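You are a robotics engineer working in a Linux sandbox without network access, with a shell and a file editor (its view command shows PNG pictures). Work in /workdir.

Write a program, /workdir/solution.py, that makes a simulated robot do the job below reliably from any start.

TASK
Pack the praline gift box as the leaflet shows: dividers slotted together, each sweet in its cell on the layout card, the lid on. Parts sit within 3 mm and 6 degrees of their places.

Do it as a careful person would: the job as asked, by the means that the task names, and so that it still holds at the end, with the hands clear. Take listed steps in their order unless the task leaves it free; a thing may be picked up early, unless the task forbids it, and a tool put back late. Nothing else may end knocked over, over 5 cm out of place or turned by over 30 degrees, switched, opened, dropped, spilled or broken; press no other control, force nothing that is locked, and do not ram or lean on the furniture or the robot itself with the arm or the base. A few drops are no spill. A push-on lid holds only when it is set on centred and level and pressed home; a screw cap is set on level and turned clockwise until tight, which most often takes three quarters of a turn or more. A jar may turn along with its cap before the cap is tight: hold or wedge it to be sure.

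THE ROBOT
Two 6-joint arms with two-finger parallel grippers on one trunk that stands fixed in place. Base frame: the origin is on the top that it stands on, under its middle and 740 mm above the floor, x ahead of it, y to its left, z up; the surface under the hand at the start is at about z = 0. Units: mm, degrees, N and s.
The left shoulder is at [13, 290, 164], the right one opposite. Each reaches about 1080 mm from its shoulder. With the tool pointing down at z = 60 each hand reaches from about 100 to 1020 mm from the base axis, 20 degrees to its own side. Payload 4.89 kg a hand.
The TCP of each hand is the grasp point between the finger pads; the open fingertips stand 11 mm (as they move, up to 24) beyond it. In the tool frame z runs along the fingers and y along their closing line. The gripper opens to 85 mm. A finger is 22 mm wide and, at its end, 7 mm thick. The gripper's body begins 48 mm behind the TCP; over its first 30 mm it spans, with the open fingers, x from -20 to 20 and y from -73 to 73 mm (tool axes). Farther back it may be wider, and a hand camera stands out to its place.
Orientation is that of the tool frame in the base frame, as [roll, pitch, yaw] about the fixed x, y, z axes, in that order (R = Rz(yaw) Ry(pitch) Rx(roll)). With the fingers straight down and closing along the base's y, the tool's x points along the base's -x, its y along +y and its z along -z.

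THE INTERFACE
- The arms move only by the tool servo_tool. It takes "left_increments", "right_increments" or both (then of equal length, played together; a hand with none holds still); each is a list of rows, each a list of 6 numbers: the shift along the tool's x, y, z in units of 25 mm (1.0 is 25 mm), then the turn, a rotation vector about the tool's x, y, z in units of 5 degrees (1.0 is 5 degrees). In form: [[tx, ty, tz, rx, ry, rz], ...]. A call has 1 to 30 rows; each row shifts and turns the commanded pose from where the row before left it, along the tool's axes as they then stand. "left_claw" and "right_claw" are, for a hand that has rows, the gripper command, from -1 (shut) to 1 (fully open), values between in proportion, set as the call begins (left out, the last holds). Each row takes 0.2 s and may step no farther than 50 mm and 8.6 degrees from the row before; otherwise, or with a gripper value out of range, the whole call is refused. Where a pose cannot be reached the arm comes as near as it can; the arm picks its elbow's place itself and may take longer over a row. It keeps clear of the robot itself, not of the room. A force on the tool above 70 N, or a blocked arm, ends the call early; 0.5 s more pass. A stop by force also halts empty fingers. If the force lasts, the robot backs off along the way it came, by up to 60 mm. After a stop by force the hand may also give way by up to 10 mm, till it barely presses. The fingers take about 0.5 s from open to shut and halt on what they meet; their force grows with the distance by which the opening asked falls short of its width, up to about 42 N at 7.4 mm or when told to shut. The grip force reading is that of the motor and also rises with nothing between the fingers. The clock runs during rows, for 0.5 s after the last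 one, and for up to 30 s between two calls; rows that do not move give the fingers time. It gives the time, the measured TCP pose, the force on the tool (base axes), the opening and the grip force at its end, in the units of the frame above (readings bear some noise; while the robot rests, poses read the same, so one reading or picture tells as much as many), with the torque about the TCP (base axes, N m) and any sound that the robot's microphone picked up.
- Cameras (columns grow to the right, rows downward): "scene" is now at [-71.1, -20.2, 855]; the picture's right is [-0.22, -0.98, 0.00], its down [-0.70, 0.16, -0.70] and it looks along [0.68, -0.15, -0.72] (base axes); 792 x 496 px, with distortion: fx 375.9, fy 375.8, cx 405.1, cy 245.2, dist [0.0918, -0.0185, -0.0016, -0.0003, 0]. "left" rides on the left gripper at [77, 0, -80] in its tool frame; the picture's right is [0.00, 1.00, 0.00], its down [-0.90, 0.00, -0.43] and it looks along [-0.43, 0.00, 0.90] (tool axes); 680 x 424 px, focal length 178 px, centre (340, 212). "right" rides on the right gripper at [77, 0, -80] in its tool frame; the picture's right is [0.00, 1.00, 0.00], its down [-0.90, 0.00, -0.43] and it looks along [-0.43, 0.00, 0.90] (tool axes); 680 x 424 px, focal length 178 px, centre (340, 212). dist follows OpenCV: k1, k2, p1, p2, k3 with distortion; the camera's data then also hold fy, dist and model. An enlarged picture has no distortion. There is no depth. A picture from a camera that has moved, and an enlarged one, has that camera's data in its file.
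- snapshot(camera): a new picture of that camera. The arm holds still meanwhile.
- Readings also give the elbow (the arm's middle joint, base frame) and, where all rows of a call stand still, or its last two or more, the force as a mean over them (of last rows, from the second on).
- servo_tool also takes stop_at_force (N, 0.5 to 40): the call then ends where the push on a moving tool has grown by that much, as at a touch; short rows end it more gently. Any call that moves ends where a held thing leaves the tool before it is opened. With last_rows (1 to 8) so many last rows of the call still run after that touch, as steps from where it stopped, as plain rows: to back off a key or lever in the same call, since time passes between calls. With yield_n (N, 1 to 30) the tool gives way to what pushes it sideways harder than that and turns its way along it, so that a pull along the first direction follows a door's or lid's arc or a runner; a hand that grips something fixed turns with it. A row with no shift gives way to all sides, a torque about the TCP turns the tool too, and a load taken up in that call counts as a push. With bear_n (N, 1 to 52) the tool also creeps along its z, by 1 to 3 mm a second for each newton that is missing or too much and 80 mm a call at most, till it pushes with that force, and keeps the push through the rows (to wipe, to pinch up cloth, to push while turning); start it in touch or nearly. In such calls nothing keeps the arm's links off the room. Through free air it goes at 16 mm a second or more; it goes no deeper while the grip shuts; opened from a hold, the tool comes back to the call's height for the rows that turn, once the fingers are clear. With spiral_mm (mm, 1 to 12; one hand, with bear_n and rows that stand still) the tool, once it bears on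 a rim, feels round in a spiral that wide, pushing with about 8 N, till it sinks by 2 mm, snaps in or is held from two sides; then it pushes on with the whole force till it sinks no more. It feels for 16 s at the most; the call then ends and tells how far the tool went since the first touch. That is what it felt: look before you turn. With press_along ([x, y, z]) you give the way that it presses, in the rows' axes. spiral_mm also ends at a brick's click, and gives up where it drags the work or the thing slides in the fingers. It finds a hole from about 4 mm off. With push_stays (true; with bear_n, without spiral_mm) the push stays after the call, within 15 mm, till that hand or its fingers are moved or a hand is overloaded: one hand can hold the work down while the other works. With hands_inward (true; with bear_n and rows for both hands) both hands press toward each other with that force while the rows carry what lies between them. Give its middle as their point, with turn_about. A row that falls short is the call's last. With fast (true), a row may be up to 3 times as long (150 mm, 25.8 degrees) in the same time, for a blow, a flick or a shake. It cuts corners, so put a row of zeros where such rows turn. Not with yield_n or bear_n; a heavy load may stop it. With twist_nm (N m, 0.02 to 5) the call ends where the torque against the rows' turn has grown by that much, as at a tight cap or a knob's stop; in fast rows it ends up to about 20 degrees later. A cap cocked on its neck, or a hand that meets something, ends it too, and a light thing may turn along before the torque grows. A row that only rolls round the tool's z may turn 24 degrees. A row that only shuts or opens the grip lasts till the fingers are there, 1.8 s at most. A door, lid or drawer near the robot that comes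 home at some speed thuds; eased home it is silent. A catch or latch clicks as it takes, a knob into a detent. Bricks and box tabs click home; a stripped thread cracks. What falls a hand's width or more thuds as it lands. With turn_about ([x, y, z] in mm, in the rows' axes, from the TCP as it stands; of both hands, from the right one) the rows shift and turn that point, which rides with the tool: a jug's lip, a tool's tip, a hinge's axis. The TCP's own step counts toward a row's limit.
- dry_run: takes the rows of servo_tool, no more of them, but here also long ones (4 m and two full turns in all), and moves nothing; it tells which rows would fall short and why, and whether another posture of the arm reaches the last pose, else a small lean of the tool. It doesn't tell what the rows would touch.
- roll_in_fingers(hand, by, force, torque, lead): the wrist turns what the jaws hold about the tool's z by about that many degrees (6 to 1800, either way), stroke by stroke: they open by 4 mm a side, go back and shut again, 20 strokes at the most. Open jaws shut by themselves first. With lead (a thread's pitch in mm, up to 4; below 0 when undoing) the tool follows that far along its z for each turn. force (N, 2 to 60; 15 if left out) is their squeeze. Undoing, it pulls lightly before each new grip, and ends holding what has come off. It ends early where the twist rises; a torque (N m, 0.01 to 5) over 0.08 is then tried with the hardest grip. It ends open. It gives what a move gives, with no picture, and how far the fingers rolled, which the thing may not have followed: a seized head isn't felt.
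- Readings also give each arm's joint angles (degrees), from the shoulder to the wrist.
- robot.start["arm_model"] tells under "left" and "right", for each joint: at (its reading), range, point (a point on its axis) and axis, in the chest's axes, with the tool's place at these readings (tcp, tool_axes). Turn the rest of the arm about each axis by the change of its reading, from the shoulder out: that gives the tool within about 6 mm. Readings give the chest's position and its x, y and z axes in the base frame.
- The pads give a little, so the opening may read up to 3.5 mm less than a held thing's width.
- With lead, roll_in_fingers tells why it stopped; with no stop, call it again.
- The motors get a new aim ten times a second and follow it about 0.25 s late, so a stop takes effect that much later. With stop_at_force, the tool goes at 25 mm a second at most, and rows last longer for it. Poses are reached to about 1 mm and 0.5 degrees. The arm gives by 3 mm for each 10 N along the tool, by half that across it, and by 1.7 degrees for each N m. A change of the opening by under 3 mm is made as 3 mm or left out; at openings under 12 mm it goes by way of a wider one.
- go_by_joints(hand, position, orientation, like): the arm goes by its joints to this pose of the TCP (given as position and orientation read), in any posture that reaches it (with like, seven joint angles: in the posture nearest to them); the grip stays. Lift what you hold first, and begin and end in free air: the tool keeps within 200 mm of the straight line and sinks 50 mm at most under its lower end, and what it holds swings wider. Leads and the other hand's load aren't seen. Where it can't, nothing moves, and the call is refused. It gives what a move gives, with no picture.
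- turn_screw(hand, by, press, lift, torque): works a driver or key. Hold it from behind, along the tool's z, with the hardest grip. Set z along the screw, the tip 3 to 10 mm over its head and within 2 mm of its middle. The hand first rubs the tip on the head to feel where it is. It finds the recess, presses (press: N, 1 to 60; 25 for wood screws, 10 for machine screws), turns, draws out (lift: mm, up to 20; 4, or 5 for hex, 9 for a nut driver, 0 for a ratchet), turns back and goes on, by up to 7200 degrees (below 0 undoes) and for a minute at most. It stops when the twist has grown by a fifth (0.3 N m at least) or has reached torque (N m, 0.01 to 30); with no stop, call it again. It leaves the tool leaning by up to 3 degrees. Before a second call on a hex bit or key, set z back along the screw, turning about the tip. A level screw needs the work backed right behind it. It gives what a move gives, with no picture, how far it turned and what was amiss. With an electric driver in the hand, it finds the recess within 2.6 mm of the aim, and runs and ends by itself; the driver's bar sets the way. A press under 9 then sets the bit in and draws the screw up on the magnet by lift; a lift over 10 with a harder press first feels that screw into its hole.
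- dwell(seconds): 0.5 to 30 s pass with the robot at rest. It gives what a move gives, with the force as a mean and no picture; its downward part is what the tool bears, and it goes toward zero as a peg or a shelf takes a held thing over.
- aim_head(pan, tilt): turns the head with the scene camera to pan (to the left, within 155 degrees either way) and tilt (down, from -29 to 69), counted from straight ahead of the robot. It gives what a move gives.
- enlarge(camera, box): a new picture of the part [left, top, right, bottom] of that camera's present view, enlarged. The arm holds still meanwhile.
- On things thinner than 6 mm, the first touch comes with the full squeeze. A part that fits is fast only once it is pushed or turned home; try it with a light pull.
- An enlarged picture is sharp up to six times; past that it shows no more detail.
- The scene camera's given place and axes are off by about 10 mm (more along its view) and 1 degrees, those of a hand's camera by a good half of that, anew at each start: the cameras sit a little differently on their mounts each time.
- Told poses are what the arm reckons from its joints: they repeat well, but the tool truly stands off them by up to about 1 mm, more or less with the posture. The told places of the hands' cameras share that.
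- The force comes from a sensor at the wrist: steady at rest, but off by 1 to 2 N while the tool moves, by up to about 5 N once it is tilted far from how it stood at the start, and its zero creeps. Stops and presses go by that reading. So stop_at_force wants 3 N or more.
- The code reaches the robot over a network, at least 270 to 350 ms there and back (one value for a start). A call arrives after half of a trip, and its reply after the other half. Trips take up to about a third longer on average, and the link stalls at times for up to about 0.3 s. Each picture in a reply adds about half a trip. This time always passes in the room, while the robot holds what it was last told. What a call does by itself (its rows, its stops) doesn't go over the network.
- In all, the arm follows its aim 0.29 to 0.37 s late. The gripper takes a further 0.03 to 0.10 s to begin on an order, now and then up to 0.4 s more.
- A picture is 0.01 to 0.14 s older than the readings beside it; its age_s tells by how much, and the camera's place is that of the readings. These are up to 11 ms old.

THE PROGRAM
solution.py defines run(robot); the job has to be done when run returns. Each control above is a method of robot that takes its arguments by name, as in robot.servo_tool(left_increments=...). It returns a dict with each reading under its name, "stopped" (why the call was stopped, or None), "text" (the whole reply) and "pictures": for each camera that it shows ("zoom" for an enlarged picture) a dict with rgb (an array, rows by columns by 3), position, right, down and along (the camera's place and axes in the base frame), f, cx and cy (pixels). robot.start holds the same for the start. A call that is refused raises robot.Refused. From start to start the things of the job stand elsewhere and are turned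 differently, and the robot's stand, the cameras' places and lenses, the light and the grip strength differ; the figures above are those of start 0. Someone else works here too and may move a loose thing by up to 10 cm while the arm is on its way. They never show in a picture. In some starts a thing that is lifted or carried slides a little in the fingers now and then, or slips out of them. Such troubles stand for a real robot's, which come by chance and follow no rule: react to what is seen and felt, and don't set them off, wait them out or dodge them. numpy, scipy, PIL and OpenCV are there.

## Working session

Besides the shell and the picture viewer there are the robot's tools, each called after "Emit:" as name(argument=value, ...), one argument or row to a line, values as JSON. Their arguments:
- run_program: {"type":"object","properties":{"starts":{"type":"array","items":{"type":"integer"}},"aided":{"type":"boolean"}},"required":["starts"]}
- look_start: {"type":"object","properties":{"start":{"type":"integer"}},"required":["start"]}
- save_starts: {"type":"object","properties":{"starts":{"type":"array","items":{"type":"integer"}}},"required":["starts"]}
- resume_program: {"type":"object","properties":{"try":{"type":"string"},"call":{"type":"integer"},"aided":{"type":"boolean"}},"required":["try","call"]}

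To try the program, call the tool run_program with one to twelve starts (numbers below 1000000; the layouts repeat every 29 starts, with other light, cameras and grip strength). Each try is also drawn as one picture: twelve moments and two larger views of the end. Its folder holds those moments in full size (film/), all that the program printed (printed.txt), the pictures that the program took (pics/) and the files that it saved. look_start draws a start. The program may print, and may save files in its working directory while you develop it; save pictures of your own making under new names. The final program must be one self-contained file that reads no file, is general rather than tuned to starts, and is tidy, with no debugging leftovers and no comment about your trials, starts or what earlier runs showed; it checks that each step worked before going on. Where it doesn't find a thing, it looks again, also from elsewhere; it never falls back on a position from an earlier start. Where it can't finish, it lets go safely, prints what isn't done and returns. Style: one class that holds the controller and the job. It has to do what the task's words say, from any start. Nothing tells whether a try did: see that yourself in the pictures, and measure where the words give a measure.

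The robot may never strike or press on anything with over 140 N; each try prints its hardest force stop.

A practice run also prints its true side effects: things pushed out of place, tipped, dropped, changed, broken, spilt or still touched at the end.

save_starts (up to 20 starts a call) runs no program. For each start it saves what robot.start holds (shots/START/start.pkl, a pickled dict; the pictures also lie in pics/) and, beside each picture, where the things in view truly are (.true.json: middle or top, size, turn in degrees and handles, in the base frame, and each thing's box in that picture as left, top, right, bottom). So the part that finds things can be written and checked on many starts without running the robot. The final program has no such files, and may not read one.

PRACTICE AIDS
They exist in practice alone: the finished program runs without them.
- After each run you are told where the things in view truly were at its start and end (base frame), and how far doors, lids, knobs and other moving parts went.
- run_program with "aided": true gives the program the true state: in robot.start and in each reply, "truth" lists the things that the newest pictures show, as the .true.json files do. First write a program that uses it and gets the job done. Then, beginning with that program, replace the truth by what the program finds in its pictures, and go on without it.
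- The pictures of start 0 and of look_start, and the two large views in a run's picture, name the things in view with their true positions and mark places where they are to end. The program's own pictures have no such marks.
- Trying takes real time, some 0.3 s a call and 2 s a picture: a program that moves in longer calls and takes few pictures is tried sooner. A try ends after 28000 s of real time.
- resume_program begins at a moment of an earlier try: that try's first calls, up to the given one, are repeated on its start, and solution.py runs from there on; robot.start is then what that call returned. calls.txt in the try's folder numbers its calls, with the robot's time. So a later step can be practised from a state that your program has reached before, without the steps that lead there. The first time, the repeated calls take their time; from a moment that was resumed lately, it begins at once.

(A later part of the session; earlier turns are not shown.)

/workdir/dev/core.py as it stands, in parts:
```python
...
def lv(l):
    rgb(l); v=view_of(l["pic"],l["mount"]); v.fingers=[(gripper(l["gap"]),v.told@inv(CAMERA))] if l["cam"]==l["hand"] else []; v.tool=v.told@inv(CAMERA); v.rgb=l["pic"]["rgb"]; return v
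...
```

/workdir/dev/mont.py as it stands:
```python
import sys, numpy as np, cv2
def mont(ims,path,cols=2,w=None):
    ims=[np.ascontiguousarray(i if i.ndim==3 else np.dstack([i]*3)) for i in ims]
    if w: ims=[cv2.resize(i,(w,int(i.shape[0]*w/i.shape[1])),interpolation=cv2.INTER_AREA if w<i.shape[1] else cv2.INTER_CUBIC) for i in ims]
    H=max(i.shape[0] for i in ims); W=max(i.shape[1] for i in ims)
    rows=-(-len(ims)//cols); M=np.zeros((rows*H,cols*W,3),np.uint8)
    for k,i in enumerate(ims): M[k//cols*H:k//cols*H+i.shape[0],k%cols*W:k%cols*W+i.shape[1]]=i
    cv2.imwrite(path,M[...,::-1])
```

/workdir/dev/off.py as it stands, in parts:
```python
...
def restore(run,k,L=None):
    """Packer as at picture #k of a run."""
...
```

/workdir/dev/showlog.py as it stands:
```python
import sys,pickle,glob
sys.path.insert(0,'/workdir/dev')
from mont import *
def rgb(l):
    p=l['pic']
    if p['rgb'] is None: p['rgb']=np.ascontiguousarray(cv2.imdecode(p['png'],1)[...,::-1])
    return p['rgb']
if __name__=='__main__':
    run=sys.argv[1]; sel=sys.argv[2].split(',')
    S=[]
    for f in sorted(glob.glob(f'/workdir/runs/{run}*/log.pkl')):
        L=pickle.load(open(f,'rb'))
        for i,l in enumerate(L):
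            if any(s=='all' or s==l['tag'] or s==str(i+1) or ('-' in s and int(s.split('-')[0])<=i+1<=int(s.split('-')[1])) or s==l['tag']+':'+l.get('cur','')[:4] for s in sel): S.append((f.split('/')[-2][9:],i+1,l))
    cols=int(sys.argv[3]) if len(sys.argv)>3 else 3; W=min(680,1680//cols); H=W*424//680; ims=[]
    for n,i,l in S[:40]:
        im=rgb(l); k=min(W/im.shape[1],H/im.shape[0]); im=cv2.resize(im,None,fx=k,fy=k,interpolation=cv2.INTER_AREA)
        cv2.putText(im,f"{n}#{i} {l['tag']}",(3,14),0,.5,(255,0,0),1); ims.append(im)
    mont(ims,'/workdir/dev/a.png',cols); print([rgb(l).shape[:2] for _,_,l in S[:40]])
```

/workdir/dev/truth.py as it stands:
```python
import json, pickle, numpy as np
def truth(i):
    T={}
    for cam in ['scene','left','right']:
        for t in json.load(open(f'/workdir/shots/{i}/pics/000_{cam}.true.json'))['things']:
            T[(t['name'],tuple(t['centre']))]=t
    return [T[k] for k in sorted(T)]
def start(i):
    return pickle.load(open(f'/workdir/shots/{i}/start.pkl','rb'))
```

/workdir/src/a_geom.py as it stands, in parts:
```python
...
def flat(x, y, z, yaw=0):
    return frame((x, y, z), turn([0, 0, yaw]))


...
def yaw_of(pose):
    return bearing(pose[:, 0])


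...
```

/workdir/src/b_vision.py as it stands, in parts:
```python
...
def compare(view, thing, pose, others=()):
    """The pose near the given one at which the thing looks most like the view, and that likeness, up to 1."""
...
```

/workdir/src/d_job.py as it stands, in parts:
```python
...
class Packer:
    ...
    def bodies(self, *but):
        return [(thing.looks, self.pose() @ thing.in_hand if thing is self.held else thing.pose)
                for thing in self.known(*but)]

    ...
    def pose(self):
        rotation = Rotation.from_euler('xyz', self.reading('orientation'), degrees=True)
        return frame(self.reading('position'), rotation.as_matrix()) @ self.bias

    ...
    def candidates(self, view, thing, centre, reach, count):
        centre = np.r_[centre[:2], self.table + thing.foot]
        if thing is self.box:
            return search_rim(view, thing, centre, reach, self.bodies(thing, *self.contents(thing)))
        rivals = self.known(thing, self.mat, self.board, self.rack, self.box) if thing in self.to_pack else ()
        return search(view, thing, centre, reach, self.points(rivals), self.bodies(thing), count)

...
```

```bash
cd /workdir; python3 dev/sum.py 052
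```

```text
052_start34   dark: LETGO@169#75(the dark has moved) found [203. -10. 14.] slant 0 (true 0 off 1.9)@187#83 6.1N ok[0.2 -0.5 -1.2 0.] 
052_start56   short: jam@130(26.0>16.9) jam@131(9.1>0.5) ok[0.1 -0.1 0.2 -0.4] 
  foile: LETGO@268#104(the foiled has moved) found [180. 82. 15.] slant 0 (true 0 off 1.1)@286#112 6.9N ok[-0.1 -0.3 -1.2 -0.] 
  marzi: 9.0N STOP@335#126(left) found [182. -51. 16.] slant 0 (true 0 off 1.4)@353#134 9.9N ok[-1.1 0.2 0.5 -0.1] 
  lid: slide [0. 75.] swing -14@375#141 drag [0. 75.]@377#142 ok[-0.1 0. -0. 0.] ok[-0.3 0.7 0. -0.1] NOT#146[0.2 1.4 0.2 -0.8] ok[0.2 -0.1 0.1 -0.9] ok[0.4 -0.4 0. -0.2] ok[-0.7 -1.1 -0.2 0.] ok[-0.4 -0.6 0.7 -1.1] ok[-0. -1.1 0.8 0.] ok[0.5 -0.8 -0. 0.] ok[0.1 0. -1.7 0.] ok[-0.3 -0.3 1.4 4.] ok[-1. 0.4 0.5 -0.] ok[0.1 -0.2 0. 0.]
052_start72   longD: jam@108(25.4>19.9) jam@109(5.5>0.1) ok[-0.2 -0.4 0.2 -0.1] 
  marzi: 9.3N STOP@299#110(left) found [209. -33. 14.] slant 0 (true 0 off 2.3)@317#118 8.2N ok[0.6 -0.1 0.4 -0.3] 
  lid: slide [-72. 19.] swing 9@340#124 drag [-72. 19.]@342#125 ok[-0.1 -0.2 0.6 0.1] ok[-0. 1. 0.7 0.1] NOT#129[0.9 2.3 -1.4 -0.1] ok[-0.2 0.2 -0.6 -0.] ok[-0.2 -1.5 0.4 -0.1] ok[-0.2 -0. 0.3 -0.] ok[0.7 1.2 1.1 0.4] ok[-0.5 0.7 1.2 -0.] ok[-0.3 0.8 0.7 -0.] ok[-0.7 0.2 -1.2 -0.] NOT#131[-0.1 -0.6 2. 5.7] NOT#133[-0.2 -0.4 0.4 5.3] ok[0.4 -0.1 0.8 -0.2] 
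  lid: ok[-0.3 -0.3 0.4 0.1] ok[-0.5 0.8 0.5 0.2] NOT#139[0.1 -1.3 0.2 -0.1] ok[0.2 0.3 -0.2 0.2] ok[0.2 -0.6 0.3 -0.] ok[0.6 0.4 0.8 0.5] ok[-0.1 0.2 0.7 -0.] ok[0.1 0.2 0.3 -0.] ok[-0.8 -0.9 0.7 -0.] ok[0.8 0.2 0.1 -0.2] ok[-0.2 2. 0.6 0.] NOT#141[-0.1 -1.1 1.1 5.1] NOT#143[-0.6 -0.8 0.6 5.] 
  lid: ok[-0.2 -0.2 -0.3 0.] ok[-0.4 0.9 -0.1 0.1] ok[-0.1 -0.7 -0.3 -0.] ok[0.3 0.7 0.2 -0.2] ok[-0.5 0.2 1. -0.] ok[-0.1 0.2 -0.1 -0.] ok[-0.6 -0.3 -1.7 -0.] ok[0.7 0.1 0.3 -0.3] NOT#149[-0.1 2. 0.3 -0.1] ok[-0.2 0.6 0.2 -0.] ok[-0.2 -0.4 -0.5 0.1] NOT#151[0.1 -0.7 1.1 5.1] ok[-0.2 -0.4 0.9 3.3] ok[-0.8 -0.7 0. -0.2]
052_start107   longD: STOP@116#63(left) found [-177. 37. 20.] slant 0 (true 0 off 1.4)@134#71 ok[-0.1 0.5 0.2 0.1] 
  lid: slide [-31. -116.] swing 26@359#139 drag [-31. -116.]@361#140 slide [-42. -42.] swing 4@370#142 drag [-42. -42.]@372#143 ok[0.2 -0.6 0.5 -0.] ok[-0.1 -0.4 0.6 -0.] ok[0. 0.3 0.1 0.3] ok[-0. -1.3 0.6 0.6] ok[0.4 0.1 0.2 -0.] ok[0.8 0.2 0.9 -1.9] ok[-0.2 0.2 1.5 -0.] ok[-0.2 0.4 0.4 -0.] ok[0.2 -0.1 -1.8 -0.] ok[-0.2 -0.2 2.2 3.5] ok[-0.4 -0. 0.7 -0.2] ok[0.1 0.1 0.2 0.3]
052_start110   lid: ok[-0. -0.3 -0.1 -0.2] ok[-0.1 0.5 0. -0.] NOT#130[0.1 1.3 0.2 0.1] ok[-0.4 -0.3 0.3 0.] NOT#132[-0.1 -1.7 0.6 0.2] ok[-0.4 -0.1 0.2 0.3] ok[-0.3 -0.1 -0.3 0.] ok[0.3 0.3 0.4 -0.8] ok[-0.5 1.2 1.4 0.] ok[0.3 0.2 -0.2 0.] ok[-0.7 0. -1.4 0.] ok[-0.1 -0.6 1. -0.9] ok[-0.1 -0.4 0.1 -0.3] STOP@353#135(left) ok[0. -0.5 0.4 -0.2] ok[0. 0.7 0.6 -0.1] ok[-0.1 -0.1 0.2 0.] ok[0.3 0.1 0.8 -0.4] ok[-0.2 1.1 2. 0.] ok[0.5 0.3 0.3 0.] ok[-0.5 -0. -1.2 0.] ok[-0.1 -0.8 1.6 -1.] ok[-0.1 -0.4 0.6 -0.1] NOT#143[0.1 1.1 0.6 0.] ok[-0.2 -0.3 0.2 0.] NOT#145[-0.4 -1.6 0.8 0.2] ok[-0.3 -0. -0.3 0.3] ok[0.5 -0.4 0.2 -0.1]
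052_start111   longD: jam@92(26.5>14.6) ok[-0.4 -0. -0.1 0.1] 
  marzi: LETGO@387#171(could not measure the marzipan bar) LETGO@444#196(could not find the marzipan bar again) LETGO@490#216(could not find the marzipan bar again) LETGO@529#233(could not find the marzipan bar again) LETGO@575#253(could not find the marzipan bar again) LETGO@621#273(could not find the marzipan bar again) LETGO@662#291(could not find the marzipan bar again) LETGO@719#315(could not find the marzipan bar again) LETGO@773#337(could not find the marzipan bar again) LETGO@831#361(could not find the marzipan bar again) LETGO@887#384(could not find the marzipan bar again) LETGO@938#406(could not find the marzipan bar again) LETGO@993#429(could not find the marzipan bar again) LETGO@1045#451(could not find the marzipan bar again) LETGO@1091#471(could not find the marzipan bar again) LETGO@1130#488(could not find the marzipan bar again)
052_start113 
052_start115   short: jam@172(26.2>9.6) jam@179(26.4>19.0) ok[0.6 0.4 0.4 0.3] 
  lid: slide [-52. -30.] swing 0@362#144 drag [-52. -30.]@364#145 ok[0.2 -0. -0.2 -0.1] ok[0.3 1.1 -0. -0.] ok[0.4 1.5 -0.3 0.3] ok[0.3 -1.5 -0.4 -0.1] ok[0.1 0.4 -0.1 -0.] ok[0.7 1.1 0.3 -0.] ok[-0.7 0.3 0.1 -0.] ok[-0.2 0.1 -0.1 -0.] ok[-0.4 -0.4 -1.4 -0.] ok[0.5 0.3 1.1 3.4] ok[0.1 0.7 0.2 -0.6] ok[0.5 -1. -0.1 -0.]
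```

```bash
cd /workdir; grep -n "marzipan" runs/052_start111/trace.txt | head -24 | cut -c1-190; grep -h -E "measure blueberry praline 2" runs/052_start*/trace.txt | cut -c1-150 | head -20
```

```text
45:[50 #33] spot marzipan bar 0.68 err [124.3 216.4   0.7  19.7]; 0.68 err [ 64.9 209.4   0.7  -2.3]
46:[51 #34]   recog marzipan bar 0.65 err [124.  216.2   0.7  19.6]
212:[293 #116] ===== marzipan bar
213:[297 #118]   recog marzipan bar 0.32 err [137.7 230.5   0.7  16.2]
214:[297 #118]   recog marzipan bar 0.53 err [129.7 221.4   0.7  17.4]
215:[299 #119] spot marzipan bar 0.44 err [144.6 228.1   0.7  17.9]; 0.42 err [127.8 227.    0.7  21.9]
216:[300 #120]   recog marzipan bar 0.44 err [145.  227.6   0.7  17.9]
217:[301 #121]   recog marzipan bar 0.48 err [135.8 226.2   0.7  15. ]
218:[304 #122] spot marzipan bar 0.46 err [145.  226.7   0.7  17.9]; 0.45 err [128.7 226.3   0.7  21.9]
219:[305 #123]   recog marzipan bar 0.47 err [144.9 226.5   0.7  17.4]
220:[306 #124]   recog marzipan bar 0.48 err [137.4 222.8   0.7  12.4]
221:[309 #125] spot marzipan bar 0.50 err [148.8 226.9   0.7  13.4]; 0.49 err [148.7 225.7   0.7  10.7]
222:[310 #126]   recog marzipan bar 0.53 err [148.4 227.2   0.7  12.8]
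223:[311 #127]   recog marzipan bar 0.53 err [148.2 227.4   0.7  12.8]
224:[312 #128]   recog marzipan bar 0.53 err [148.3 227.2   0.7  12.8]
225:[314 #129] spot marzipan bar 0.36 err [104.  122.3   0.7  80.3]; 0.33 err [109.2 127.4   0.7 -79.4]
226:[316 #130] spot marzipan bar 0.58 err [148.4 226.4   0.7  11.1]; 0.52 err [134.7 221.5   0.7  15.1]
227:[317 #131]   recog marzipan bar 0.59 err [148.6 226.7   0.7  10.5]
228:[318 #132]   recog marzipan bar 0.55 err [127.1 222.3   0.7  15.2]
229:[319 #133]   recog marzipan bar 0.58 err [148.6 226.2   0.7   9.6]
230:[321 #134] spot marzipan bar 0.32 err [111.8 115.    0.7 -75.4]; 0.31 err [107.8 127.1   0.7 -79.9]
231:[324 #135] spot marzipan bar 0.65 err [126.  218.2   0.7  17.4]; 0.63 err [ 71.4 209.9   0.7  -4.6]
232:[325 #136]   recog marzipan bar 0.63 err [137.7 219.1   0.7  13. ]
233:[330 #138] measure marzipan bar 2 False 0.05 moved [-10.   -2.9  27.9   3.1] err [146.8 224.2  28.6  16.1] slant 0.0
[317 #126] measure blueberry praline 2 True 0.89 moved [-0.1  0.1  0.1  3.9] err [-0.1  1.9  0.5  0.6] slant 0.0
[332 #130] measure blueberry praline 2 True 0.84 moved [-0.4  0.2  0.8  1.3] err [ 0.5  1.8  1.3 -1.1] slant 0.0
[386 #147] measure blueberry praline 2 True 0.80 moved [ 0.2 -0.4  1.4  2.1] err [0.3 1.8 2.8 1. ] slant 0.3
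[291 #115] measure blueberry praline 2 True 0.92 moved [-0.2  0.   0.3  8. ] err [ 0.8  1.1 -0.  -0.3] slant 0.0
[307 #119] measure blueberry praline 2 True 0.90 moved [ 0.6 -0.7  1.7 -2.2] err [0.8 0.  1.3 0.5] slant 0.0
[346 #134] measure blueberry praline 2 True 0.81 moved [-0.7 -0.  -0.7  1.3] err [0.4 0.4 0.4 1.7] slant 0.2
[371 #143] measure blueberry praline 2 True 0.75 moved [-0.1 -0.2  0.6 -0.1] err [0.3 0.3 1.2 1.6] slant 0.2
[275 #111] measure blueberry praline 2 True 0.91 moved [0.2 0.3 0.2 4.7] err [-1.3 -1.3  0.9 -0.9] slant 0.0
[293 #116] measure blueberry praline 2 True 0.77 moved [-0.5 -1.   0.6 -4.6] err [-0.6 -0.9  1.3 -1.9] slant 0.0
[275 #117] measure blueberry praline 2 True 0.91 moved [ 0.  -0.5  0.2 -3.3] err [-0.4 -0.1  0.6 -0.2] slant 0.0
[293 #122] measure blueberry praline 2 True 0.83 moved [-0.  -0.8  1.1 -4.6] err [-0.8 -0.3  1.4 -2.6] slant 0.0
[324 #133] measure blueberry praline 2 True 0.76 moved [0.3 0.3 0.1 4.3] err [-1.2 -0.   1.3  1.7] slant 0.4
[324 #132] measure blueberry praline 2 True 0.95 moved [-0.1 -0.6 -0.2  8.8] err [ 0.2 -0.9  0.4  0.5] slant 0.0
[339 #136] measure blueberry praline 2 True 0.89 moved [ 0.4  0.4  0.6 -1.1] err [ 0.3 -0.2  1.3 -3.3] slant 0.0
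[376 #149] measure blueberry praline 2 True 0.89 moved [ 0.  -0.1  0.4  4.5] err [ 0.2 -0.1  2.1  1.2] slant 0.2
[290 #114] measure blueberry praline 2 True 0.93 moved [-0.  -0.   0.1  8.8] err [1.5 0.8 0.4 0. ] slant 0.0
[308 #119] measure blueberry praline 2 True 0.85 moved [0.6 0.1 1.2 0.1] err [ 2.1  0.6  1.6 -3. ] slant 0.0
[336 #129] measure blueberry praline 2 True 0.87 moved [0.2 0.  0.7 4.1] err [1.9 0.9 2.5 1.1] slant 0.3
[308 #118] measure blueberry praline 2 True 0.93 moved [-0.4 -0.1 -0.4  2.1] err [ 0.7 -0.3  0.1 -0.2] slant 0.0
[325 #123] measure blueberry praline 2 True 0.86 moved [-0.1  0.   1.9 -1.6] err [-0.5 -0.5  2.  -4.5] slant 0.6
```

```bash
cd /workdir; sed -n 18,60p runs/052_start111/trace.txt | cut -c1-150; cd dev; python3 showlog.py 052_start111 20,21,33,34 2
```

```text
[31 #17]   recog leaflet 0.80 err [-1.3  0.4  0.7  0.4]
[31 #17] spot layout card 0.82 err [-3.5  1.2  0.7  0.1]; 0.52 err [ 440.1 -228.5    0.7   27.2]
[32 #18]   recog layout card 0.82 err [-5.   1.1  0.7 -0.4]
[32 #18] spot mat 0.87 ; 0.59 
[33 #19]   recog mat 0.84 
[33 #19] spot rack 0.80 ; 0.65 
[34 #20]   recog rack 0.77 
[34 #20] spot lid 0.87 err [-0.7 -0.2  0.7 -0.4]; 0.71 err [ 0.7 -1.8  0.7 89.3]
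[35 #21]   recog lid 0.86 err [-0.7 -0.2  0.7 -1.1]
[37 #22] spot raspberry praline 0.93 err [-3.7 -1.1  0.7 -0. ]; 0.91 err [-6.  -0.1  0.7 -0. ]
[38 #23]   recog raspberry praline 0.87 err [-8.8 -1.   0.7 -0. ]
[38 #23] spot pistachio praline 0.73 err [-2.2 -1.5  0.7  0. ]; 0.57 err [-14.4  -0.5   0.7   0. ]
[39 #24]   recog pistachio praline 0.84 err [-1.6 -1.3  0.7  0. ]
[39 #24] spot blueberry praline 0.94 err [-2.3 -1.5  0.7 15.6]; 0.92 err [-3.5 -2.   0.7 -6.9]
[40 #25]   recog blueberry praline 0.93 err [-1.3 -0.9  0.7  0.6]
[44 #27] spot dark praline 0.87 err [-0.5 -2.1  0.7  0. ]; 0.87 err [-0.5 -2.1  0.7  0. ]
[45 #28]   recog dark praline 0.88 err [-1.  -2.1  0.7  0. ]
[45 #28] spot white praline 0.86 err [ -1.3  -1.2   0.7 -14.3]; 0.66 err [  7.1 -15.5   0.7 -29.3]
[46 #29]   recog white praline 0.89 err [ -1.8  -1.1   0.7 -16.2]
[46 #29] spot raspberry praline 0.89 err [-1.7 -1.3  0.7 -0. ]; 0.86 err [-3.2 -1.   0.7 -0. ]
[47 #30]   recog raspberry praline 0.87 err [-1.7 -1.3  0.7 -0. ]
[47 #30] spot pistachio praline 0.83 err [-2.  -0.9  0.7  0. ]; 0.78 err [-0.8 -2.   0.7  0. ]
[48 #31]   recog pistachio praline 0.84 err [-2.  -0.9  0.7  0. ]
[48 #31] spot foiled praline 0.85 err [-0.6 -1.6  0.7  0. ]; 0.85 err [-0.6 -1.6  0.7  0. ]
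[49 #32]   recog foiled praline 0.88 err [-0.6 -2.1  0.7  0. ]
[49 #32] spot blueberry praline 0.94 err [-2.  -1.1  0.7 -7.8]; 0.94 err [-2.1 -1.4  0.7 -5.7]
[50 #33]   recog blueberry praline 0.93 err [-1.5 -1.5  0.7  1. ]
[50 #33] spot marzipan bar 0.68 err [124.3 216.4   0.7  19.7]; 0.68 err [ 64.9 209.4   0.7  -2.3]
[51 #34]   recog marzipan bar 0.65 err [124.  216.2   0.7  19.6]
[53 #35] measure board 1 False 0.00 moved [ 46.6 -27.6   0.    0.1]  
[55 #36] measure board 1 False 0.09 moved [46.7 40.3  0.  -0.1]  
[58 #37] measure board 1 False 0.01 moved [43.  41.2  0.   1.2]  
[60 #38] measure mat 1 True 0.82 moved [ 0.8 -0.6  0.  -0.1]  
[62 #39] measure rack 1 True 0.86 moved [ 0.5 -2.3  0.  -0.8]  
[64 #40] spot short divider 0.93 err [  -1.    -0.9    0.7 -180. ]; 0.87 err [  -3.1   -0.7    0.7 -179.1]
[65 #41]   recog short divider 0.93 err [  -1.    -0.9    0.7 -180. ]
[65 #41] spot short divider 0.82 err [  -0.6   -1.     0.7 -180. ]; 0.80 err [   1.3   -1.     0.7 -180. ]
[66 #42]   recog short divider 0.87 err [  -0.6   -1.     0.7 -180. ]
[66 #42] spot long divider 0.70 err [-1.  -1.1  0.7 -0.4]; 0.70 err [-0.2 -1.2  0.7 -0. ]
[67 #43]   recog long divider 0.70 err [-1.  -1.1  0.7  0. ]
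[67 #43] spot long divider 0.39 err [ 73.1 -51.5   0.7 -85.5]; 0.37 err [ 74.2 -59.3   0.7 -84.5]
[68 #44]   recog long divider 0.39 err [ 73.  -51.9   0.7 -85.5]
[69 #45]   recog long divider 0.39 err [ 73.  -52.1   0.7 -85.5]
[(424, 680), (424, 680), (424, 680), (424, 680)]
```

View /workdir/dev/a.png

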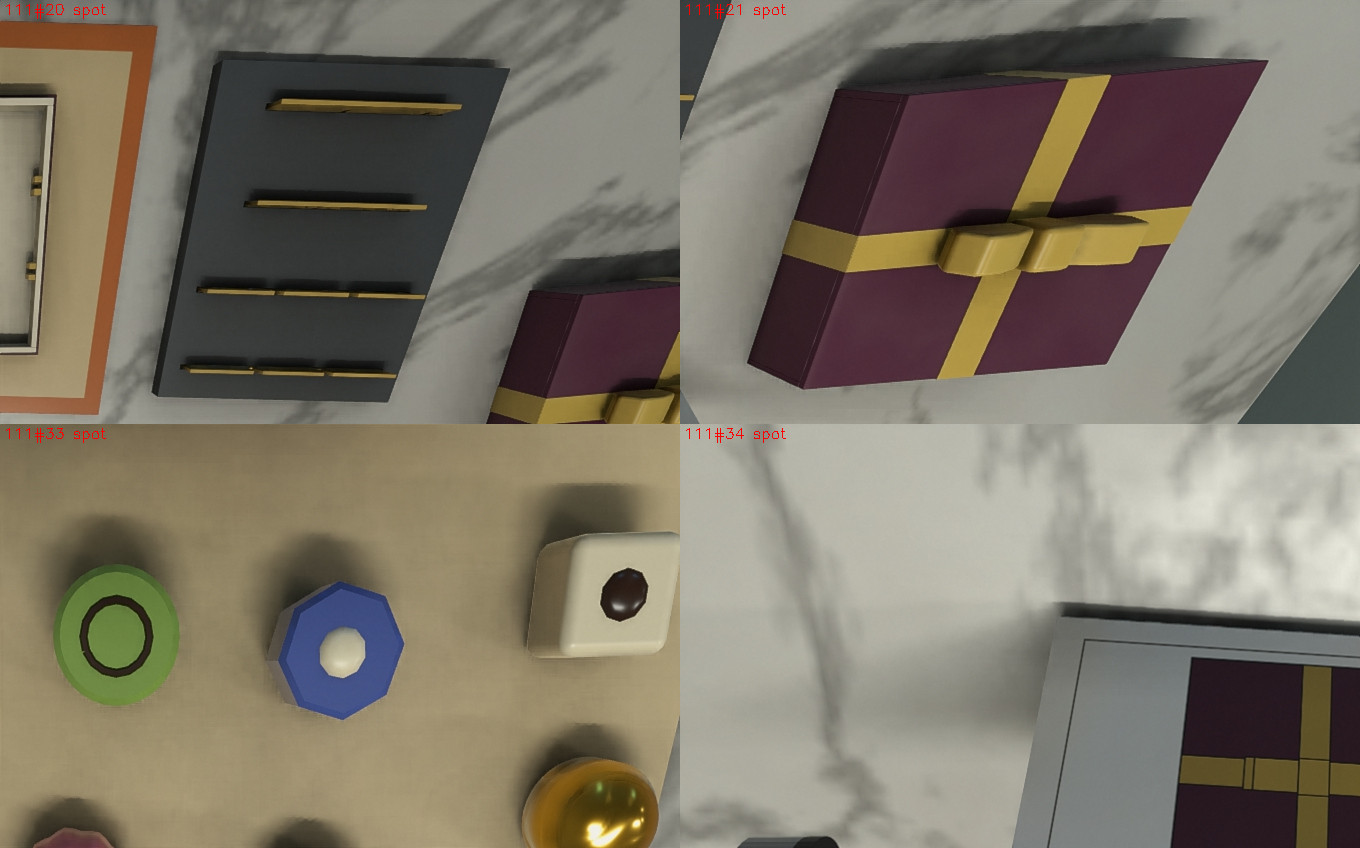

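```bash
cd /workdir; cat src/b_vision.py
```

```text
# ---------------------------------------------------------------- shapes

UNKNOWN = (np.nan,) * 3     # the colour of a part that only hides others


def solid(points, colour):
    """A convex part: its face planes, and its edges with the two faces that meet there."""
    hull = ConvexHull(points)
    planes, face = np.unique(hull.equations.round(5), axis=0, return_inverse=True)
    edges, sides = [], []
    for i, (corners, neighbours) in enumerate(zip(hull.simplices, hull.neighbors)):
        for k, j in enumerate(neighbours):
            if i < j and planes[face[i], :3] @ planes[face[j], :3] < 0.9999:
                edges.append(hull.points[np.delete(corners, k)])
                sides.append((face[i], face[j]))
    middle = hull.points.mean(0)
    return Bag(points=hull.points, planes=planes, edges=np.array(edges), sides=np.array(sides), colour=colour,
               middle=middle, radius=norm(hull.points - middle, axis=1).max())


def block(xs, ys, zs, colour):
    return solid(list(product(xs, ys, zs)), colour)


def slab(length, width, top, colour, bottom=0):
    return block((-length / 2, length / 2), (-width / 2, width / 2), (bottom, top), colour)


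def lathe(profile, colour, sides=24):
    """A part that is turned round z from (radius, height) pairs."""
    angles = np.arange(sides) * 2 * np.pi / sides
    return solid([(r * np.cos(a), r * np.sin(a), z) for r, z in profile for a in angles], colour)


def moved(pose, parts):
    return [solid(apply(pose, part.points), part.colour) for part in parts]


def cast(eye, rays, bodies, ground):
    """Depth, normal and colour of what each ray meets among the bodies, which are (parts, pose) pairs."""
    depth, squares = np.full(len(rays), np.inf), dot(rays, rays)
    normal, colour = np.tile(UP, (len(rays), 1)), np.tile(np.array(ground, float), (len(rays), 1))
    for parts, pose in bodies:
        origin, directions = apply(inv(pose), eye), rays @ pose[:3, :3]
        for part in parts:
            middle = part.middle - origin
            close = np.flatnonzero(middle @ middle - (directions @ middle) ** 2 / squares < part.radius ** 2)
            rate = directions[close] @ part.planes[:, :3].T
            rate[abs(rate) < 1e-9] = 1e-9
            crossing = -(part.planes[:, :3] @ origin + part.planes[:, 3]) / rate
            entry = np.where(rate < 0, crossing, -np.inf)
            near = entry.max(1)
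            hit = (near > 0) & (near < depth[close]) & (near < np.where(rate > 0, crossing, np.inf).min(1))
            depth[close[hit]], colour[close[hit]] = near[hit], part.colour
            normal[close[hit]] = part.planes[entry[hit].argmax(1), :3] @ pose[:3, :3].T
    return Bag(depth=depth, normal=normal, colour=colour, lit=colour * lighting(normal[:, 2:]))


def lighting(upwardness):
    return 0.62 + 0.38 * upwardness


def skin(parts, ground, margin, count=6000):
    """Points and colours that a thing and the ground round it show from above."""
    corners = np.vstack([part.points for part in parts])
    spots = np.random.default_rng(0).uniform(corners.min(0) - margin, corners.max(0) + margin, (count, 3))
    eye = 1e5 * UP
    rays = spots * [1, 1, 0] - eye
    met = cast(eye, rays, [(parts, np.eye(4))], ground)
    return eye + rays * np.minimum(met.depth, 1)[:, None], met.lit


# ---------------------------------------------------------------- pictures

EXPOSURE = 1.45     # brings the models' colours up to a picture whose bright parts are 1


def tones(rgb):
    """Brightness and two colour ratios; edges are measured in these."""
    r, g, b = np.moveaxis(np.asarray(rgb, np.float32), -1, 0)
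    grey = (r + g + b) / 3
    return np.stack([grey, 0.6 * (r - g) / (grey + 0.06), 0.6 * ((r + g) / 2 - b) / (grey + 0.06)], -1)


def shades(rgb):
    """Logarithmic brightness and colour, whose differences don't change with exposure or colour cast."""
    r, g, b = np.moveaxis(np.log(np.asarray(rgb, np.float32) + 0.07), -1, 0)
    return np.stack([(r + g + b) / 3, 1.5 * (r - g), 1.3 * ((r + g) / 2 - b)], -1)


def view_of(picture, mount=np.eye(4)):
    axes = Rotation.from_matrix(np.c_[picture['right'], picture['down'], picture['along']])
    told = frame(picture['position'], axes.as_matrix())
    rgb = cv2.GaussianBlur(picture['rgb'].astype(np.float32), (0, 0), 0.7)
    return Bag(told=told, pose=told @ mount, fingers=[], size=np.array(rgb.shape[1::-1]),
               tones=tones(rgb / np.percentile(rgb.mean(-1), 85)), shades=shades(rgb / 255),
               focal=np.array([picture['f'], picture.get('fy', picture['f'])]),
               centre=np.array([picture['cx'], picture['cy']]) - 0.5, distortion=picture.get('dist'))


def project(view, points, pose=None):
    local = apply(inv(view.pose if pose is None else pose), points)
    x, y = np.moveaxis(local[..., :2] / np.maximum(local[..., 2:], 1e-3), -1, 0)
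    if view.distortion is not None:
        k1, k2, p1, p2, k3 = view.distortion
        r = np.minimum(x * x + y * y, 3)
        gain = 1 + r * (k1 + r * (k2 + r * k3))
        x, y = x * gain + 2 * p1 * x * y + p2 * (r + 2 * x * x), y * gain + 2 * p2 * x * y + p1 * (r + 2 * y * y)
    return np.stack([x, y], -1) * view.focal + view.centre


def inside(view, pixels):
    return ((pixels > 2) & (pixels < view.size - 3)).all(-1)


def sample(image, pixels):
    """The image's values at a two-dimensional array of pixels."""
    return cv2.remap(image, pixels.astype(np.float32), None, cv2.INTER_LINEAR, borderMode=cv2.BORDER_REPLICATE)


# ---------------------------------------------------------------- finding a thing by its colours

def marks_of(parts, ground, margin, count=140):
    """Points of every colour that a thing and the ground round it show from above; rare colours get a fair share."""
    points, colours = skin(parts, ground, margin)
    _, hues, areas = np.unique(unit(colours).round(3), axis=0, return_inverse=True, return_counts=True)
    shares = (count * areas ** 0.4 / (areas ** 0.4).sum()).astype(int)
    return np.vstack([points[hues.ravel() == hue][:share] for hue, share in enumerate(shares)])


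def expected_shades(thing, pose, eye, bodies):
    """What the eye should see of the bodies at the thing's marks, blurred by the step of the search."""
    jitter = np.array(list(product((-0.7, 0, 0.7), (-0.7, 0, 0.7), (0,)))) * thing.step
    rays = apply(pose, thing.marks + jitter[:, None]).reshape(-1, 3) - eye
    return shades(cast(eye, rays, bodies, thing.ground).lit).reshape(len(jitter), -1, 3).mean(0)


def blurred_shades(view, thing, point):
    pixels_per_step = thing.step * view.focal[0] / norm(point - view.pose[:3, 3])
    return cv2.GaussianBlur(view.shades, (0, 0), 0.5 * pixels_per_step)


def scan(view, thing, centre, reach, yaws):
    """How well the thing's look from above agrees with the view, for each yaw and each place of a grid."""
    step, image = thing.step, blurred_shades(view, thing, centre)
    half, border = int(np.ceil(reach / step)), int(norm(thing.marks[:, :2], axis=1).max() / step) + 1
    axis = np.arange(-half - border, half + border + 1) * step
    grid = centre + np.stack(np.meshgrid(axis, axis, 0, indexing='ij'), -1)[:, :, 0]
    heights, backdrop, layers = np.round(thing.marks[:, 2] / step) * step, np.median(image, axis=(0, 1)), {}
    for height in set(heights):
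        pixels = project(view, grid + height * UP)
        layer = (sample(image, pixels) - backdrop) * inside(view, pixels)[..., None]
        layers[height] = np.stack([*np.moveaxis(layer, -1, 0), dot(layer, layer)])
    expected = expected_shades(thing, np.eye(4), 1e5 * UP, [(thing.looks, np.eye(4))])
    span, scores = 2 * half + 1, []
    expected -= expected.mean(0)
    for yaw in yaws:
        cells = np.round(apply(flat(0, 0, 0, yaw), thing.marks)[:, :2] / step).astype(int) + border
        sums, agreed = np.zeros((4, span, span), np.float32), np.zeros((3, span, span), np.float32)
        for (i, j), height, shade in zip(cells, heights, expected):
            seen = layers[height][:, i:i + span, j:j + span]
            sums += seen
            agreed += seen[:3] * shade[:, None, None]
        spread = sums[3] - (sums[:3] ** 2).sum(0) / len(cells)
        scores.append(2 * agreed.sum(0) / (spread + (expected ** 2).sum()))
    return np.array(scores), grid[border:-border, border:-border]


def in_sight(view, points, others):
    eye = view.pose[:3, 3]
    return (cast(eye, points - eye, [*others, *view.fingers], UNKNOWN).depth > 1) & inside(view, project(view, points))


def compare(view, thing, pose, others=()):
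    """The pose near the given one at which the thing looks most like the view, and that likeness, up to 1."""
    eye, shown = view.pose[:3, 3], in_sight(view, apply(pose, thing.marks) + 8 * UP, others)
    if shown.mean() < 0.3:
        return Bag(pose=pose, likeness=0)
    image = blurred_shades(view, thing, pose[:3, 3])
    for size in (1, 0.5, 0.25):
        without = expected_shades(thing, pose, eye, others)[shown]
        expected = expected_shades(thing, pose, eye, [(thing.looks, pose), *others])[shown] - without
        shifts = np.linspace(-2, 2, 5) * size * thing.step
        yaws = np.degrees(shifts / thing.radius) if thing.period > 1 else [0]
        poses = [pose @ flat(x, y, 0, yaw) for x, y, yaw in product(shifts, shifts, yaws)]
        seen = sample(image, project(view, np.array([apply(near, thing.marks[shown]) for near in poses]))) - without
        seen, expected = seen - seen.mean(1, keepdims=True), expected - expected.mean(0)
        scores = 2 * (seen * expected).sum((1, 2)) / (seen ** 2 + expected ** 2 + 1e-4).sum((1, 2))
        pose = poses[scores.argmax()]
    return Bag(pose=pose, likeness=scores.max() * min(1, 0.2 + shown.mean()))


def search(view, thing, centre, reach, taken=(), others=(), count=8):
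    """The thing's likeliest poses within reach of the centre, away from the points that other things take."""
    stride = np.degrees(2 * thing.step / thing.radius)
    yaws = np.linspace(0, thing.period, int(np.ceil(thing.period / stride)), endpoint=False)
    scores, grid = scan(view, thing, centre, reach, yaws)
    if len(taken):
        scores[:, KDTree(taken[:, :2]).query(grid[..., :2])[0] < 10] = -1
    found = []
    while len(found) < 8 * count and sum(candidate.likeness > 0 for candidate in found) < count:
        k, i, j = np.unravel_index(scores.argmax(), scores.shape)
        found.append(compare(view, thing, flat(*grid[i, j], yaws[k]), others))
        alike = (abs(wrap(yaws - yaws[k], thing.period)) < 3 * stride) | (found[-1].likeness == 0)
        scores[alike[:, None, None] & (norm(grid - grid[i, j], axis=2) < 5 * thing.step)] = -1
    return sorted(found, key=lambda candidate: -candidate.likeness)


# ---------------------------------------------------------------- measuring a thing by its edges

def outline(view, parts, pose, others, ground, spacing=2.):
    """Points on the edges that a thing should show in the view, with the change of tone across each.

    That change is given twice, as what lies behind the edge may be lit or in shadow.
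    """
    eye = view.pose[:3, 3]
    local_eye, points, directions = apply(inv(pose), eye), [], []
    for part in parts:
        facing = (part.planes[:, :3] @ local_eye + part.planes[:, 3] > 0)[part.sides]
        normals = part.planes[part.sides, :3]
        crease = facing.all(1) & (dot(normals[:, 0], normals[:, 1]) < 0.75)
        for start, end in part.edges[(facing[:, 0] != facing[:, 1]) | crease]:
            count = int(np.clip(round(norm(end - start) / spacing), 3 if len(part.edges) <= 12 else 1, 40))
            points.append(start + (np.arange(count)[:, None] + 0.5) / count * (end - start))
            directions.append(np.tile(unit(end - start), (count, 1)))
    points, directions = np.vstack(points), np.vstack(directions) @ pose[:3, :3].T
    world = apply(pose, points)
    aside = 0.25 * unit(np.cross(world - eye, directions))
    bodies = [(parts, pose), *others, *view.fingers]
    a, b = (cast(eye, world + s * aside - eye, bodies, ground) for s in (1, -1))
    pixels = project(view, world)
    along = project(view, world + 0.1 * directions) - pixels
    normal = unit(along[:, ::-1] * [1, -1])
    across = dot(project(view, world + aside) - pixels, normal)
    behind = np.where(a.depth > b.depth, 1, 0)[:, None]
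    contrast = np.stack([tones(EXPOSURE * a.lit * light ** behind) - tones(EXPOSURE * b.lit * light ** (1 - behind))
                         for light in (1, 0.5)], 2)
    unhidden = (1 - np.maximum(a.depth, b.depth)) * norm(world - eye, axis=1) < 1
    strength = norm(contrast, axis=1, keepdims=True)
    keep = inside(view, pixels) & unhidden & (strength[:, 0, 0] > 0.08) & (norm(along, axis=1) > 0.1 * abs(across))
    return Bag(view=view, points=points[keep], pixels=pixels[keep], contrast=(contrast / strength.clip(0.1))[keep],
               normal=(normal * np.sign(across)[:, None])[keep], scale=abs(across[keep]) / 0.25)


def responses(edges, reach, steps):
    """Pixel offsets across each edge point, and how strongly the expected change of tone shows there."""
    offsets = np.linspace(-reach, reach, steps) * edges.scale[:, None]
    normal = edges.normal[:, None]
    pixels = edges.pixels[:, None] + offsets[..., None] * normal
    across = normal * np.maximum(0.8, offsets[:, 1] - offsets[:, 0])[:, None, None]
    along = normal[..., ::-1] * [1, -1] * np.minimum(0.5 * edges.scale, 2.5)[:, None, None]
    change = sum(s * sample(edges.view.tones, pixels + k * along + s * across) for k in (-1, 0, 1) for s in (1, -1))
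    return offsets, (change / 3 @ edges.contrast).max(2) * inside(edges.view, pixels)


def match(edges, reach):
    """Notes for each edge point where the picture shows it, and how clearly."""
    offsets, response = responses(edges, reach + 0.3, 41)
    middle = response[:, 1:-1]
    peaks = middle * ((middle >= response[:, :-2]) & (middle > response[:, 2:]))
    nearness = np.exp(-0.5 * (offsets[:, 1:-1] / edges.scale[:, None] / reach) ** 2)
    rows, best = np.arange(len(peaks)), (peaks * nearness).argmax(1)
    a, b, c = (response[rows, best + k] for k in range(3))
    fraction = np.clip((a - c) / np.minimum(2 * (a - 2 * b + c), -1e-6), -0.5, 0.5)
    shift = offsets[rows, best + 1] + fraction * (offsets[:, 1] - offsets[:, 0])
    edges.found = edges.pixels + shift[:, None] * edges.normal
    edges.weight = np.clip((peaks[rows, best] - 0.015) / 0.06, 0, 1)
    return edges


def misfit(edges, pose, camera=None):
    """By how many mm the thing's edges at this pose miss those that were matched."""
    return dot(project(edges.view, apply(pose, edges.points), camera) - edges.found, edges.normal) / edges.scale


def vote(edges, pose, moves, spans, grain=0.8):
    """The pose, within the spans of the given moves, at which most edge points meet an edge of the picture."""
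    edges.found = edges.pixels
    slopes = np.stack([misfit(edges, pose @ twist(0.01 * move)) / 0.01 for move in moves], 1)
    strides = grain / np.maximum(np.percentile(abs(slopes), 90, axis=0), 0.05)
    axes = [np.linspace(-span, span, 2 * int(np.ceil(span / stride)) + 1) for span, stride in zip(spans, strides)]
    grid = np.stack(np.meshgrid(*axes), -1).reshape(-1, len(axes)).astype(np.float32)
    reach = (abs(slopes) @ spans).max() + grain
    steps = 2 * int(2 * reach / grain) + 1
    support = cv2.dilate(np.tanh(responses(edges, reach, steps)[1] / 0.12).astype(np.float32), np.ones((1, 2)))
    score = np.zeros(len(grid), np.float32)
    for slope, row in zip((slopes * (steps - 1) / 2 / reach).astype(np.float32), support):
        score += row[(grid @ slope + (steps + 1) / 2).astype(np.int32).clip(0, steps - 1)]
    return pose @ twist(grid[score.argmax()] @ moves)


def solve(residuals, weights, count, scale, rounds=4):
    """Least squares in which residuals far beyond the scale count for little."""
    x = np.zeros(count)
    for _ in range(rounds):
        r = residuals(x)
        slopes = np.stack([(residuals(x + 0.01 * e) - r) / 0.01 for e in np.eye(count)], 1)
        w = weights / (1 + (r / scale) ** 2) ** 2
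        x -= np.linalg.solve(slopes.T @ (slopes * w[:, None]) + 0.01 * np.eye(count), slopes.T @ (w * r) + 0.01 * x)
    return x


def borne_out(edges, pose):
    """Which of the edge points the picture shows where they should be."""
    return (edges.weight > 0.3) & (abs(misfit(edges, pose)) < 0.3 + 0.7 / edges.scale)


def support_of(edges, pose, moves):
    """The share of the edges that the picture shows, of those across the thing or those along it, whichever is less."""
    error, shown = misfit(edges, pose), borne_out(edges, pose)
    telling = [(misfit(edges, pose @ twist(move)) - error) ** 2 for move in moves if move[:2].any()]
    return min(shown @ weights / (weights.sum() + 1) for weights in telling)


def adjust(outlines, pose, moves, scale):
    """The pose, reached by the given moves, that brings the edges closest to where they were matched."""
    weights = np.concatenate([edges.weight for edges in outlines])
    steps = solve(lambda x: np.concatenate([misfit(edges, pose @ twist(x @ moves)) for edges in outlines]),
                  weights, len(moves), scale)
    return pose @ twist(steps @ moves)


def fit(views, parts, pose, moves, spans, others, ground):
    """Fits a thing's edges to the views by the given moves, after a vote over the spans of the first ones."""
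    if spans:
        edges = outline(views[0], parts, pose, others, ground, 3.)
        if len(edges.points) > 8:
            pose = vote(edges, pose, moves[:len(spans)], np.array(spans, float))
    for reach in (1.2, 0.8, 0.5):
        outlines = [outline(view, parts, pose, others, ground) for view in views]
        outlines = [edges for edges in outlines if len(edges.points) >= 8]
        if len(outlines) < min(len(views), 2):
            return Bag(pose=pose, support=0, outlines=[])
        pose = adjust([match(edges, reach) for edges in outlines], pose, moves, reach)
    return Bag(pose=pose, support=np.mean([support_of(edges, pose, moves) for edges in outlines]), outlines=outlines)


def triangulate(views, parts, pose, moves, spans, others, ground):
    """Fits a thing that may stand at any height and slant: to each view by itself, and then to all."""
    singles = [fit([view], parts, pose, moves[:5], spans, others, ground) for view in views]
    outlines = [edges for single in singles for edges in single.outlines]
    if len(outlines) < len(views):
        return Bag(pose=pose, support=0)
    for scale in (20, 2):
        pose = adjust(outlines, pose, moves, scale)
    return fit(views, parts, pose, moves, None, others, ground)


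def search_rim(view, box, centre, reach, others):
    """The box's likeliest poses, found by its bright rim, which shows whatever lies in the box or shades it."""
    pitch, found = 1.5, []
    half = np.round(box.rim[:2] / pitch).astype(int)
    axis = np.arange(-reach - box.radius, reach + box.radius, pitch)
    grid = np.stack(np.meshgrid(axis, axis, 0, indexing='ij'), -1)[:, :, 0]
    for yaw in range(0, 180, 2):
        plane, score = flat(*centre, yaw), 0
        light = sample(view.shades, project(view, apply(plane, grid + box.rim[2] * UP)))[..., 0]
        for k in (0, 1):
            ridge = light - np.maximum(np.roll(light, 2, k), np.roll(light, -2, k))
            sides = uniform_filter1d(ridge.clip(0, 0.08), 2 * half[1 - k], 1 - k).clip(0) ** 0.5
            score = score + np.roll(sides, half[k], k) + np.roll(sides, -half[k], k)
        found.append(Bag(score=score.max(), pose=plane @ frame(grid.reshape(-1, 3)[score.argmax()])))
    fits = [fit([view], box.parts, candidate.pose, np.array([X, Y, Z, YAW]), (3, 3, 8, 3), others, box.ground)
            for candidate in sorted(found, key=lambda candidate: -candidate.score)[:4]]
    found = [Bag(pose=flat(*each.pose[:2, 3], centre[2], yaw_of(each.pose)), likeness=each.support) for each in fits]
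    return sorted(found, key=lambda candidate: -candidate.likeness)
```

```bash
cd /workdir/dev; python3 showlog.py 052_start111 27,40 2; cat off.py
```

```text
[(424, 680), (424, 680)]
from core import *
exec(open('/workdir/src/d_job.py').read())
STAND={i:'A' for i in (0,1,2,4,7,8,11,12,13,15,21,23)}; STAND.update({i:'B' for i in (3,5,10,24,26)}); CS=(6,9,14,16,17,18,19,20,22,25,27,28); STAND.update({i:'C' for i in CS})
def world(i,packed=True):
    p=Packer(Bag(start=start(i))); T=truth(i); p.hand='right' if STAND[i]=='A' else 'left'
    g=lambda n:[t for t in T if t['name']==n]
    for th in (p.box,p.lid,p.leaflet,p.card,p.bar,*p.pralines): th.pose=(lambda c: tp(c[0]) if c else flat(800,-150,0,135))(g(ALIAS.get(th.name,th.name)))
    D=g('long divider')+g('short divider')
    for th,t in zip(p.dividers,D): th.pose=tp(t)
    p.rack.pose=flat(*np.mean([t['centre'][:2] for t in D],0),0,D[0]['yaw'])
    for th,c in zip(p.pralines,CELLS): th.place=flat(*c,FLOOR)
    if packed:
        for th in p.to_pack[:-1]: th.pose=p.box.pose@th.place
    idle='left' if p.hand=='right' else 'right'; p.idle_arm=upper_arm(idle,hold(420,-560*SIDES[idle],400,180))
    return p
def restore(run,k,L=None):
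    """Packer as at picture #k of a run."""
    L=L or load(run); l=L[k-1]; i=int(run.split('start')[1])%29
    p=Packer(Bag(start=start(i))); p.hand=l['hand']; p.mount=l['mount']; p.table=l['table']; pool=[p.mat,p.box,p.rack,p.leaflet,p.card,*p.to_pack,p.board]
    for n,P in l['poses']:
        th=[t for t in pool if t.name==n and t.pose is None][0]; th.pose=P
    for th,c in zip([[q for q in p.pralines if q.name==n][0] for n in LAYOUT],CELLS): th.place=flat(*c,FLOOR)
    idle='left' if p.hand=='right' else 'right'; p.idle_arm=upper_arm(idle,hold(420,-560*SIDES[idle],400,180))
    v=lv(l); p.aim=v.tool; p.pose=lambda: p.aim; p.state={p.hand+'_finger_gap':l['gap']}
    p.cur=[t for t in p.to_pack if t.name==l['cur']]; p.cur=p.cur[0] if p.cur else None
    if l['held'] is not None: p.held=p.cur; p.held.in_hand=l['held']
    return p,v,L
```

View /workdir/dev/a.png

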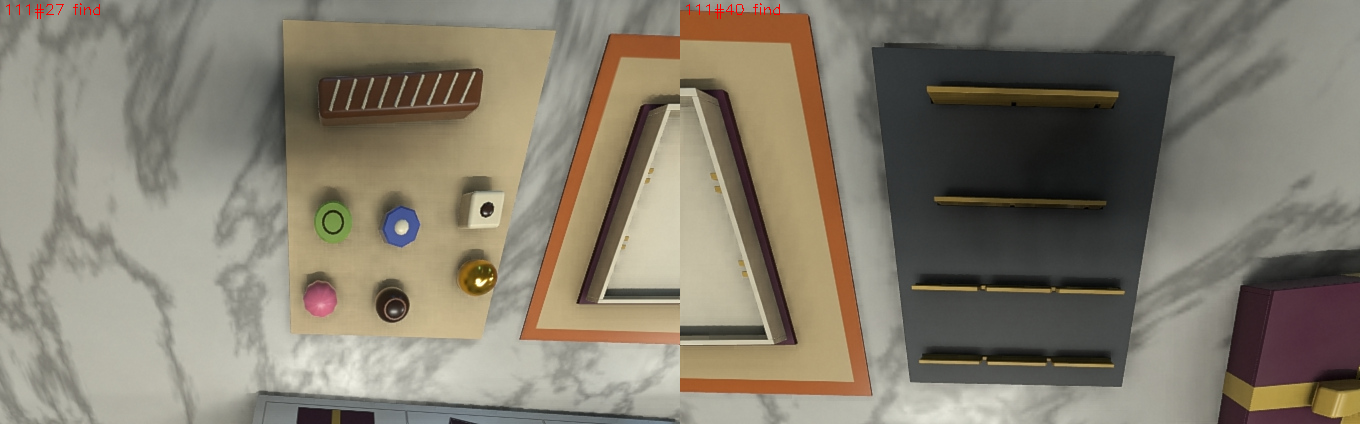

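```bash
cd /workdir/dev; cat core.py | head -40; cat > y12.py <<'EOF'
from off import *
p,v,L=restore('052_start111',33); v=lv(L[26]); t=p.bar
c=np.median([q.pose[:3,3] for q in p.pralines if q.name[:4] in('rasp','pist','blue')],0)
for f in p.candidates(v,t,c,150,8): print(round(f.likeness,2),f.pose[:2,3].round(),round(yaw_of(f.pose)))
T=flat(290,-142,p.table+3,-86); r=compare(v,t,T,p.bodies(t)); print('true',r.likeness,r.pose[:2,3])
r=compare(v,t,T,[]); print('true no others',r.likeness)
EOF
python3 y12.py; grep -h "spot marzipan" ../runs/0[45]*/trace.txt | cut -c1-120 | sed 's/.*spot marzipan bar//' | awk '{printf "%s ", $1}'
```

```text
import sys,glob,pickle
for f in ('a_geom','b_vision','b_fallen','c_models'): exec(open(f'/workdir/src/{f}.py').read())
from mont import *
from truth import *
np.set_printoptions(precision=2,suppress=True,linewidth=200)
def tp(t):
    P=flat(*t['centre'][:2],t['foot_top_z'][0],t['yaw'])
    return P@frame((0,-t['size'][1]/2,0)) if t['name'] in('praline leaflet','layout card') else P
ALIAS={'box':'gift box','lid':'ribboned lid','leaflet':'praline leaflet','mat':'gift box'}
def err(th,pose,T):
    c=[tp(t) for t in T if t['name']==ALIAS.get(th.name,th.name)]
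    if not c: return None
    P=min(c,key=lambda P:norm(P[:2,3]-pose[:2,3])); e=offset(P,pose); e[5]=wrap(e[5],th.period) if th.period>1 else 0; return e
from showlog import rgb
def load(run):
    L=pickle.load(open(glob.glob(f"/workdir/runs/{run}*/log.pkl")[0],"rb"))
    return L
def lv(l):
    rgb(l); v=view_of(l["pic"],l["mount"]); v.fingers=[(gripper(l["gap"]),v.told@inv(CAMERA))] if l["cam"]==l["hand"] else []; v.tool=v.told@inv(CAMERA); v.rgb=l["pic"]["rgb"]; return v
def draw(v,outs=(),pose=None):
    im=v.rgb.copy()
    for e in outs:
        if e.view is not v: continue
        ok=(abs(misfit(e,pose))<.3+.7/e.scale)&(e.weight>.3)
        for p,o in zip(project(v,apply(pose,e.points)),ok): cv2.circle(im,tuple((p*16).round().astype(int)),16,(0,255,0) if o else (255,0,0),-1,cv2.LINE_AA,4)
    return im
0.70 0.74 0.76 0.67 0.76 0.72 0.79 0.71 0.63 0.79 0.70 0.64 0.64 0.77 0.68 0.44 0.46 0.50 0.36 0.58 0.32 0.65 0.48 0.52 0.43 0.34 0.53 0.33 0.64 0.52 0.74 0.72 0.73 0.69 0.62 0.64 0.70 0.65 Traceback (most recent call last):
  File "/workdir/dev/y12.py", line 3, in <module>
    c=np.median([q.pose[:3,3] for q in p.pralines if q.name[:4] in('rasp','pist','blue')],0)
                 ~~~~~~^^^^^^
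TypeError: 'NoneType' object is not subscriptable
```

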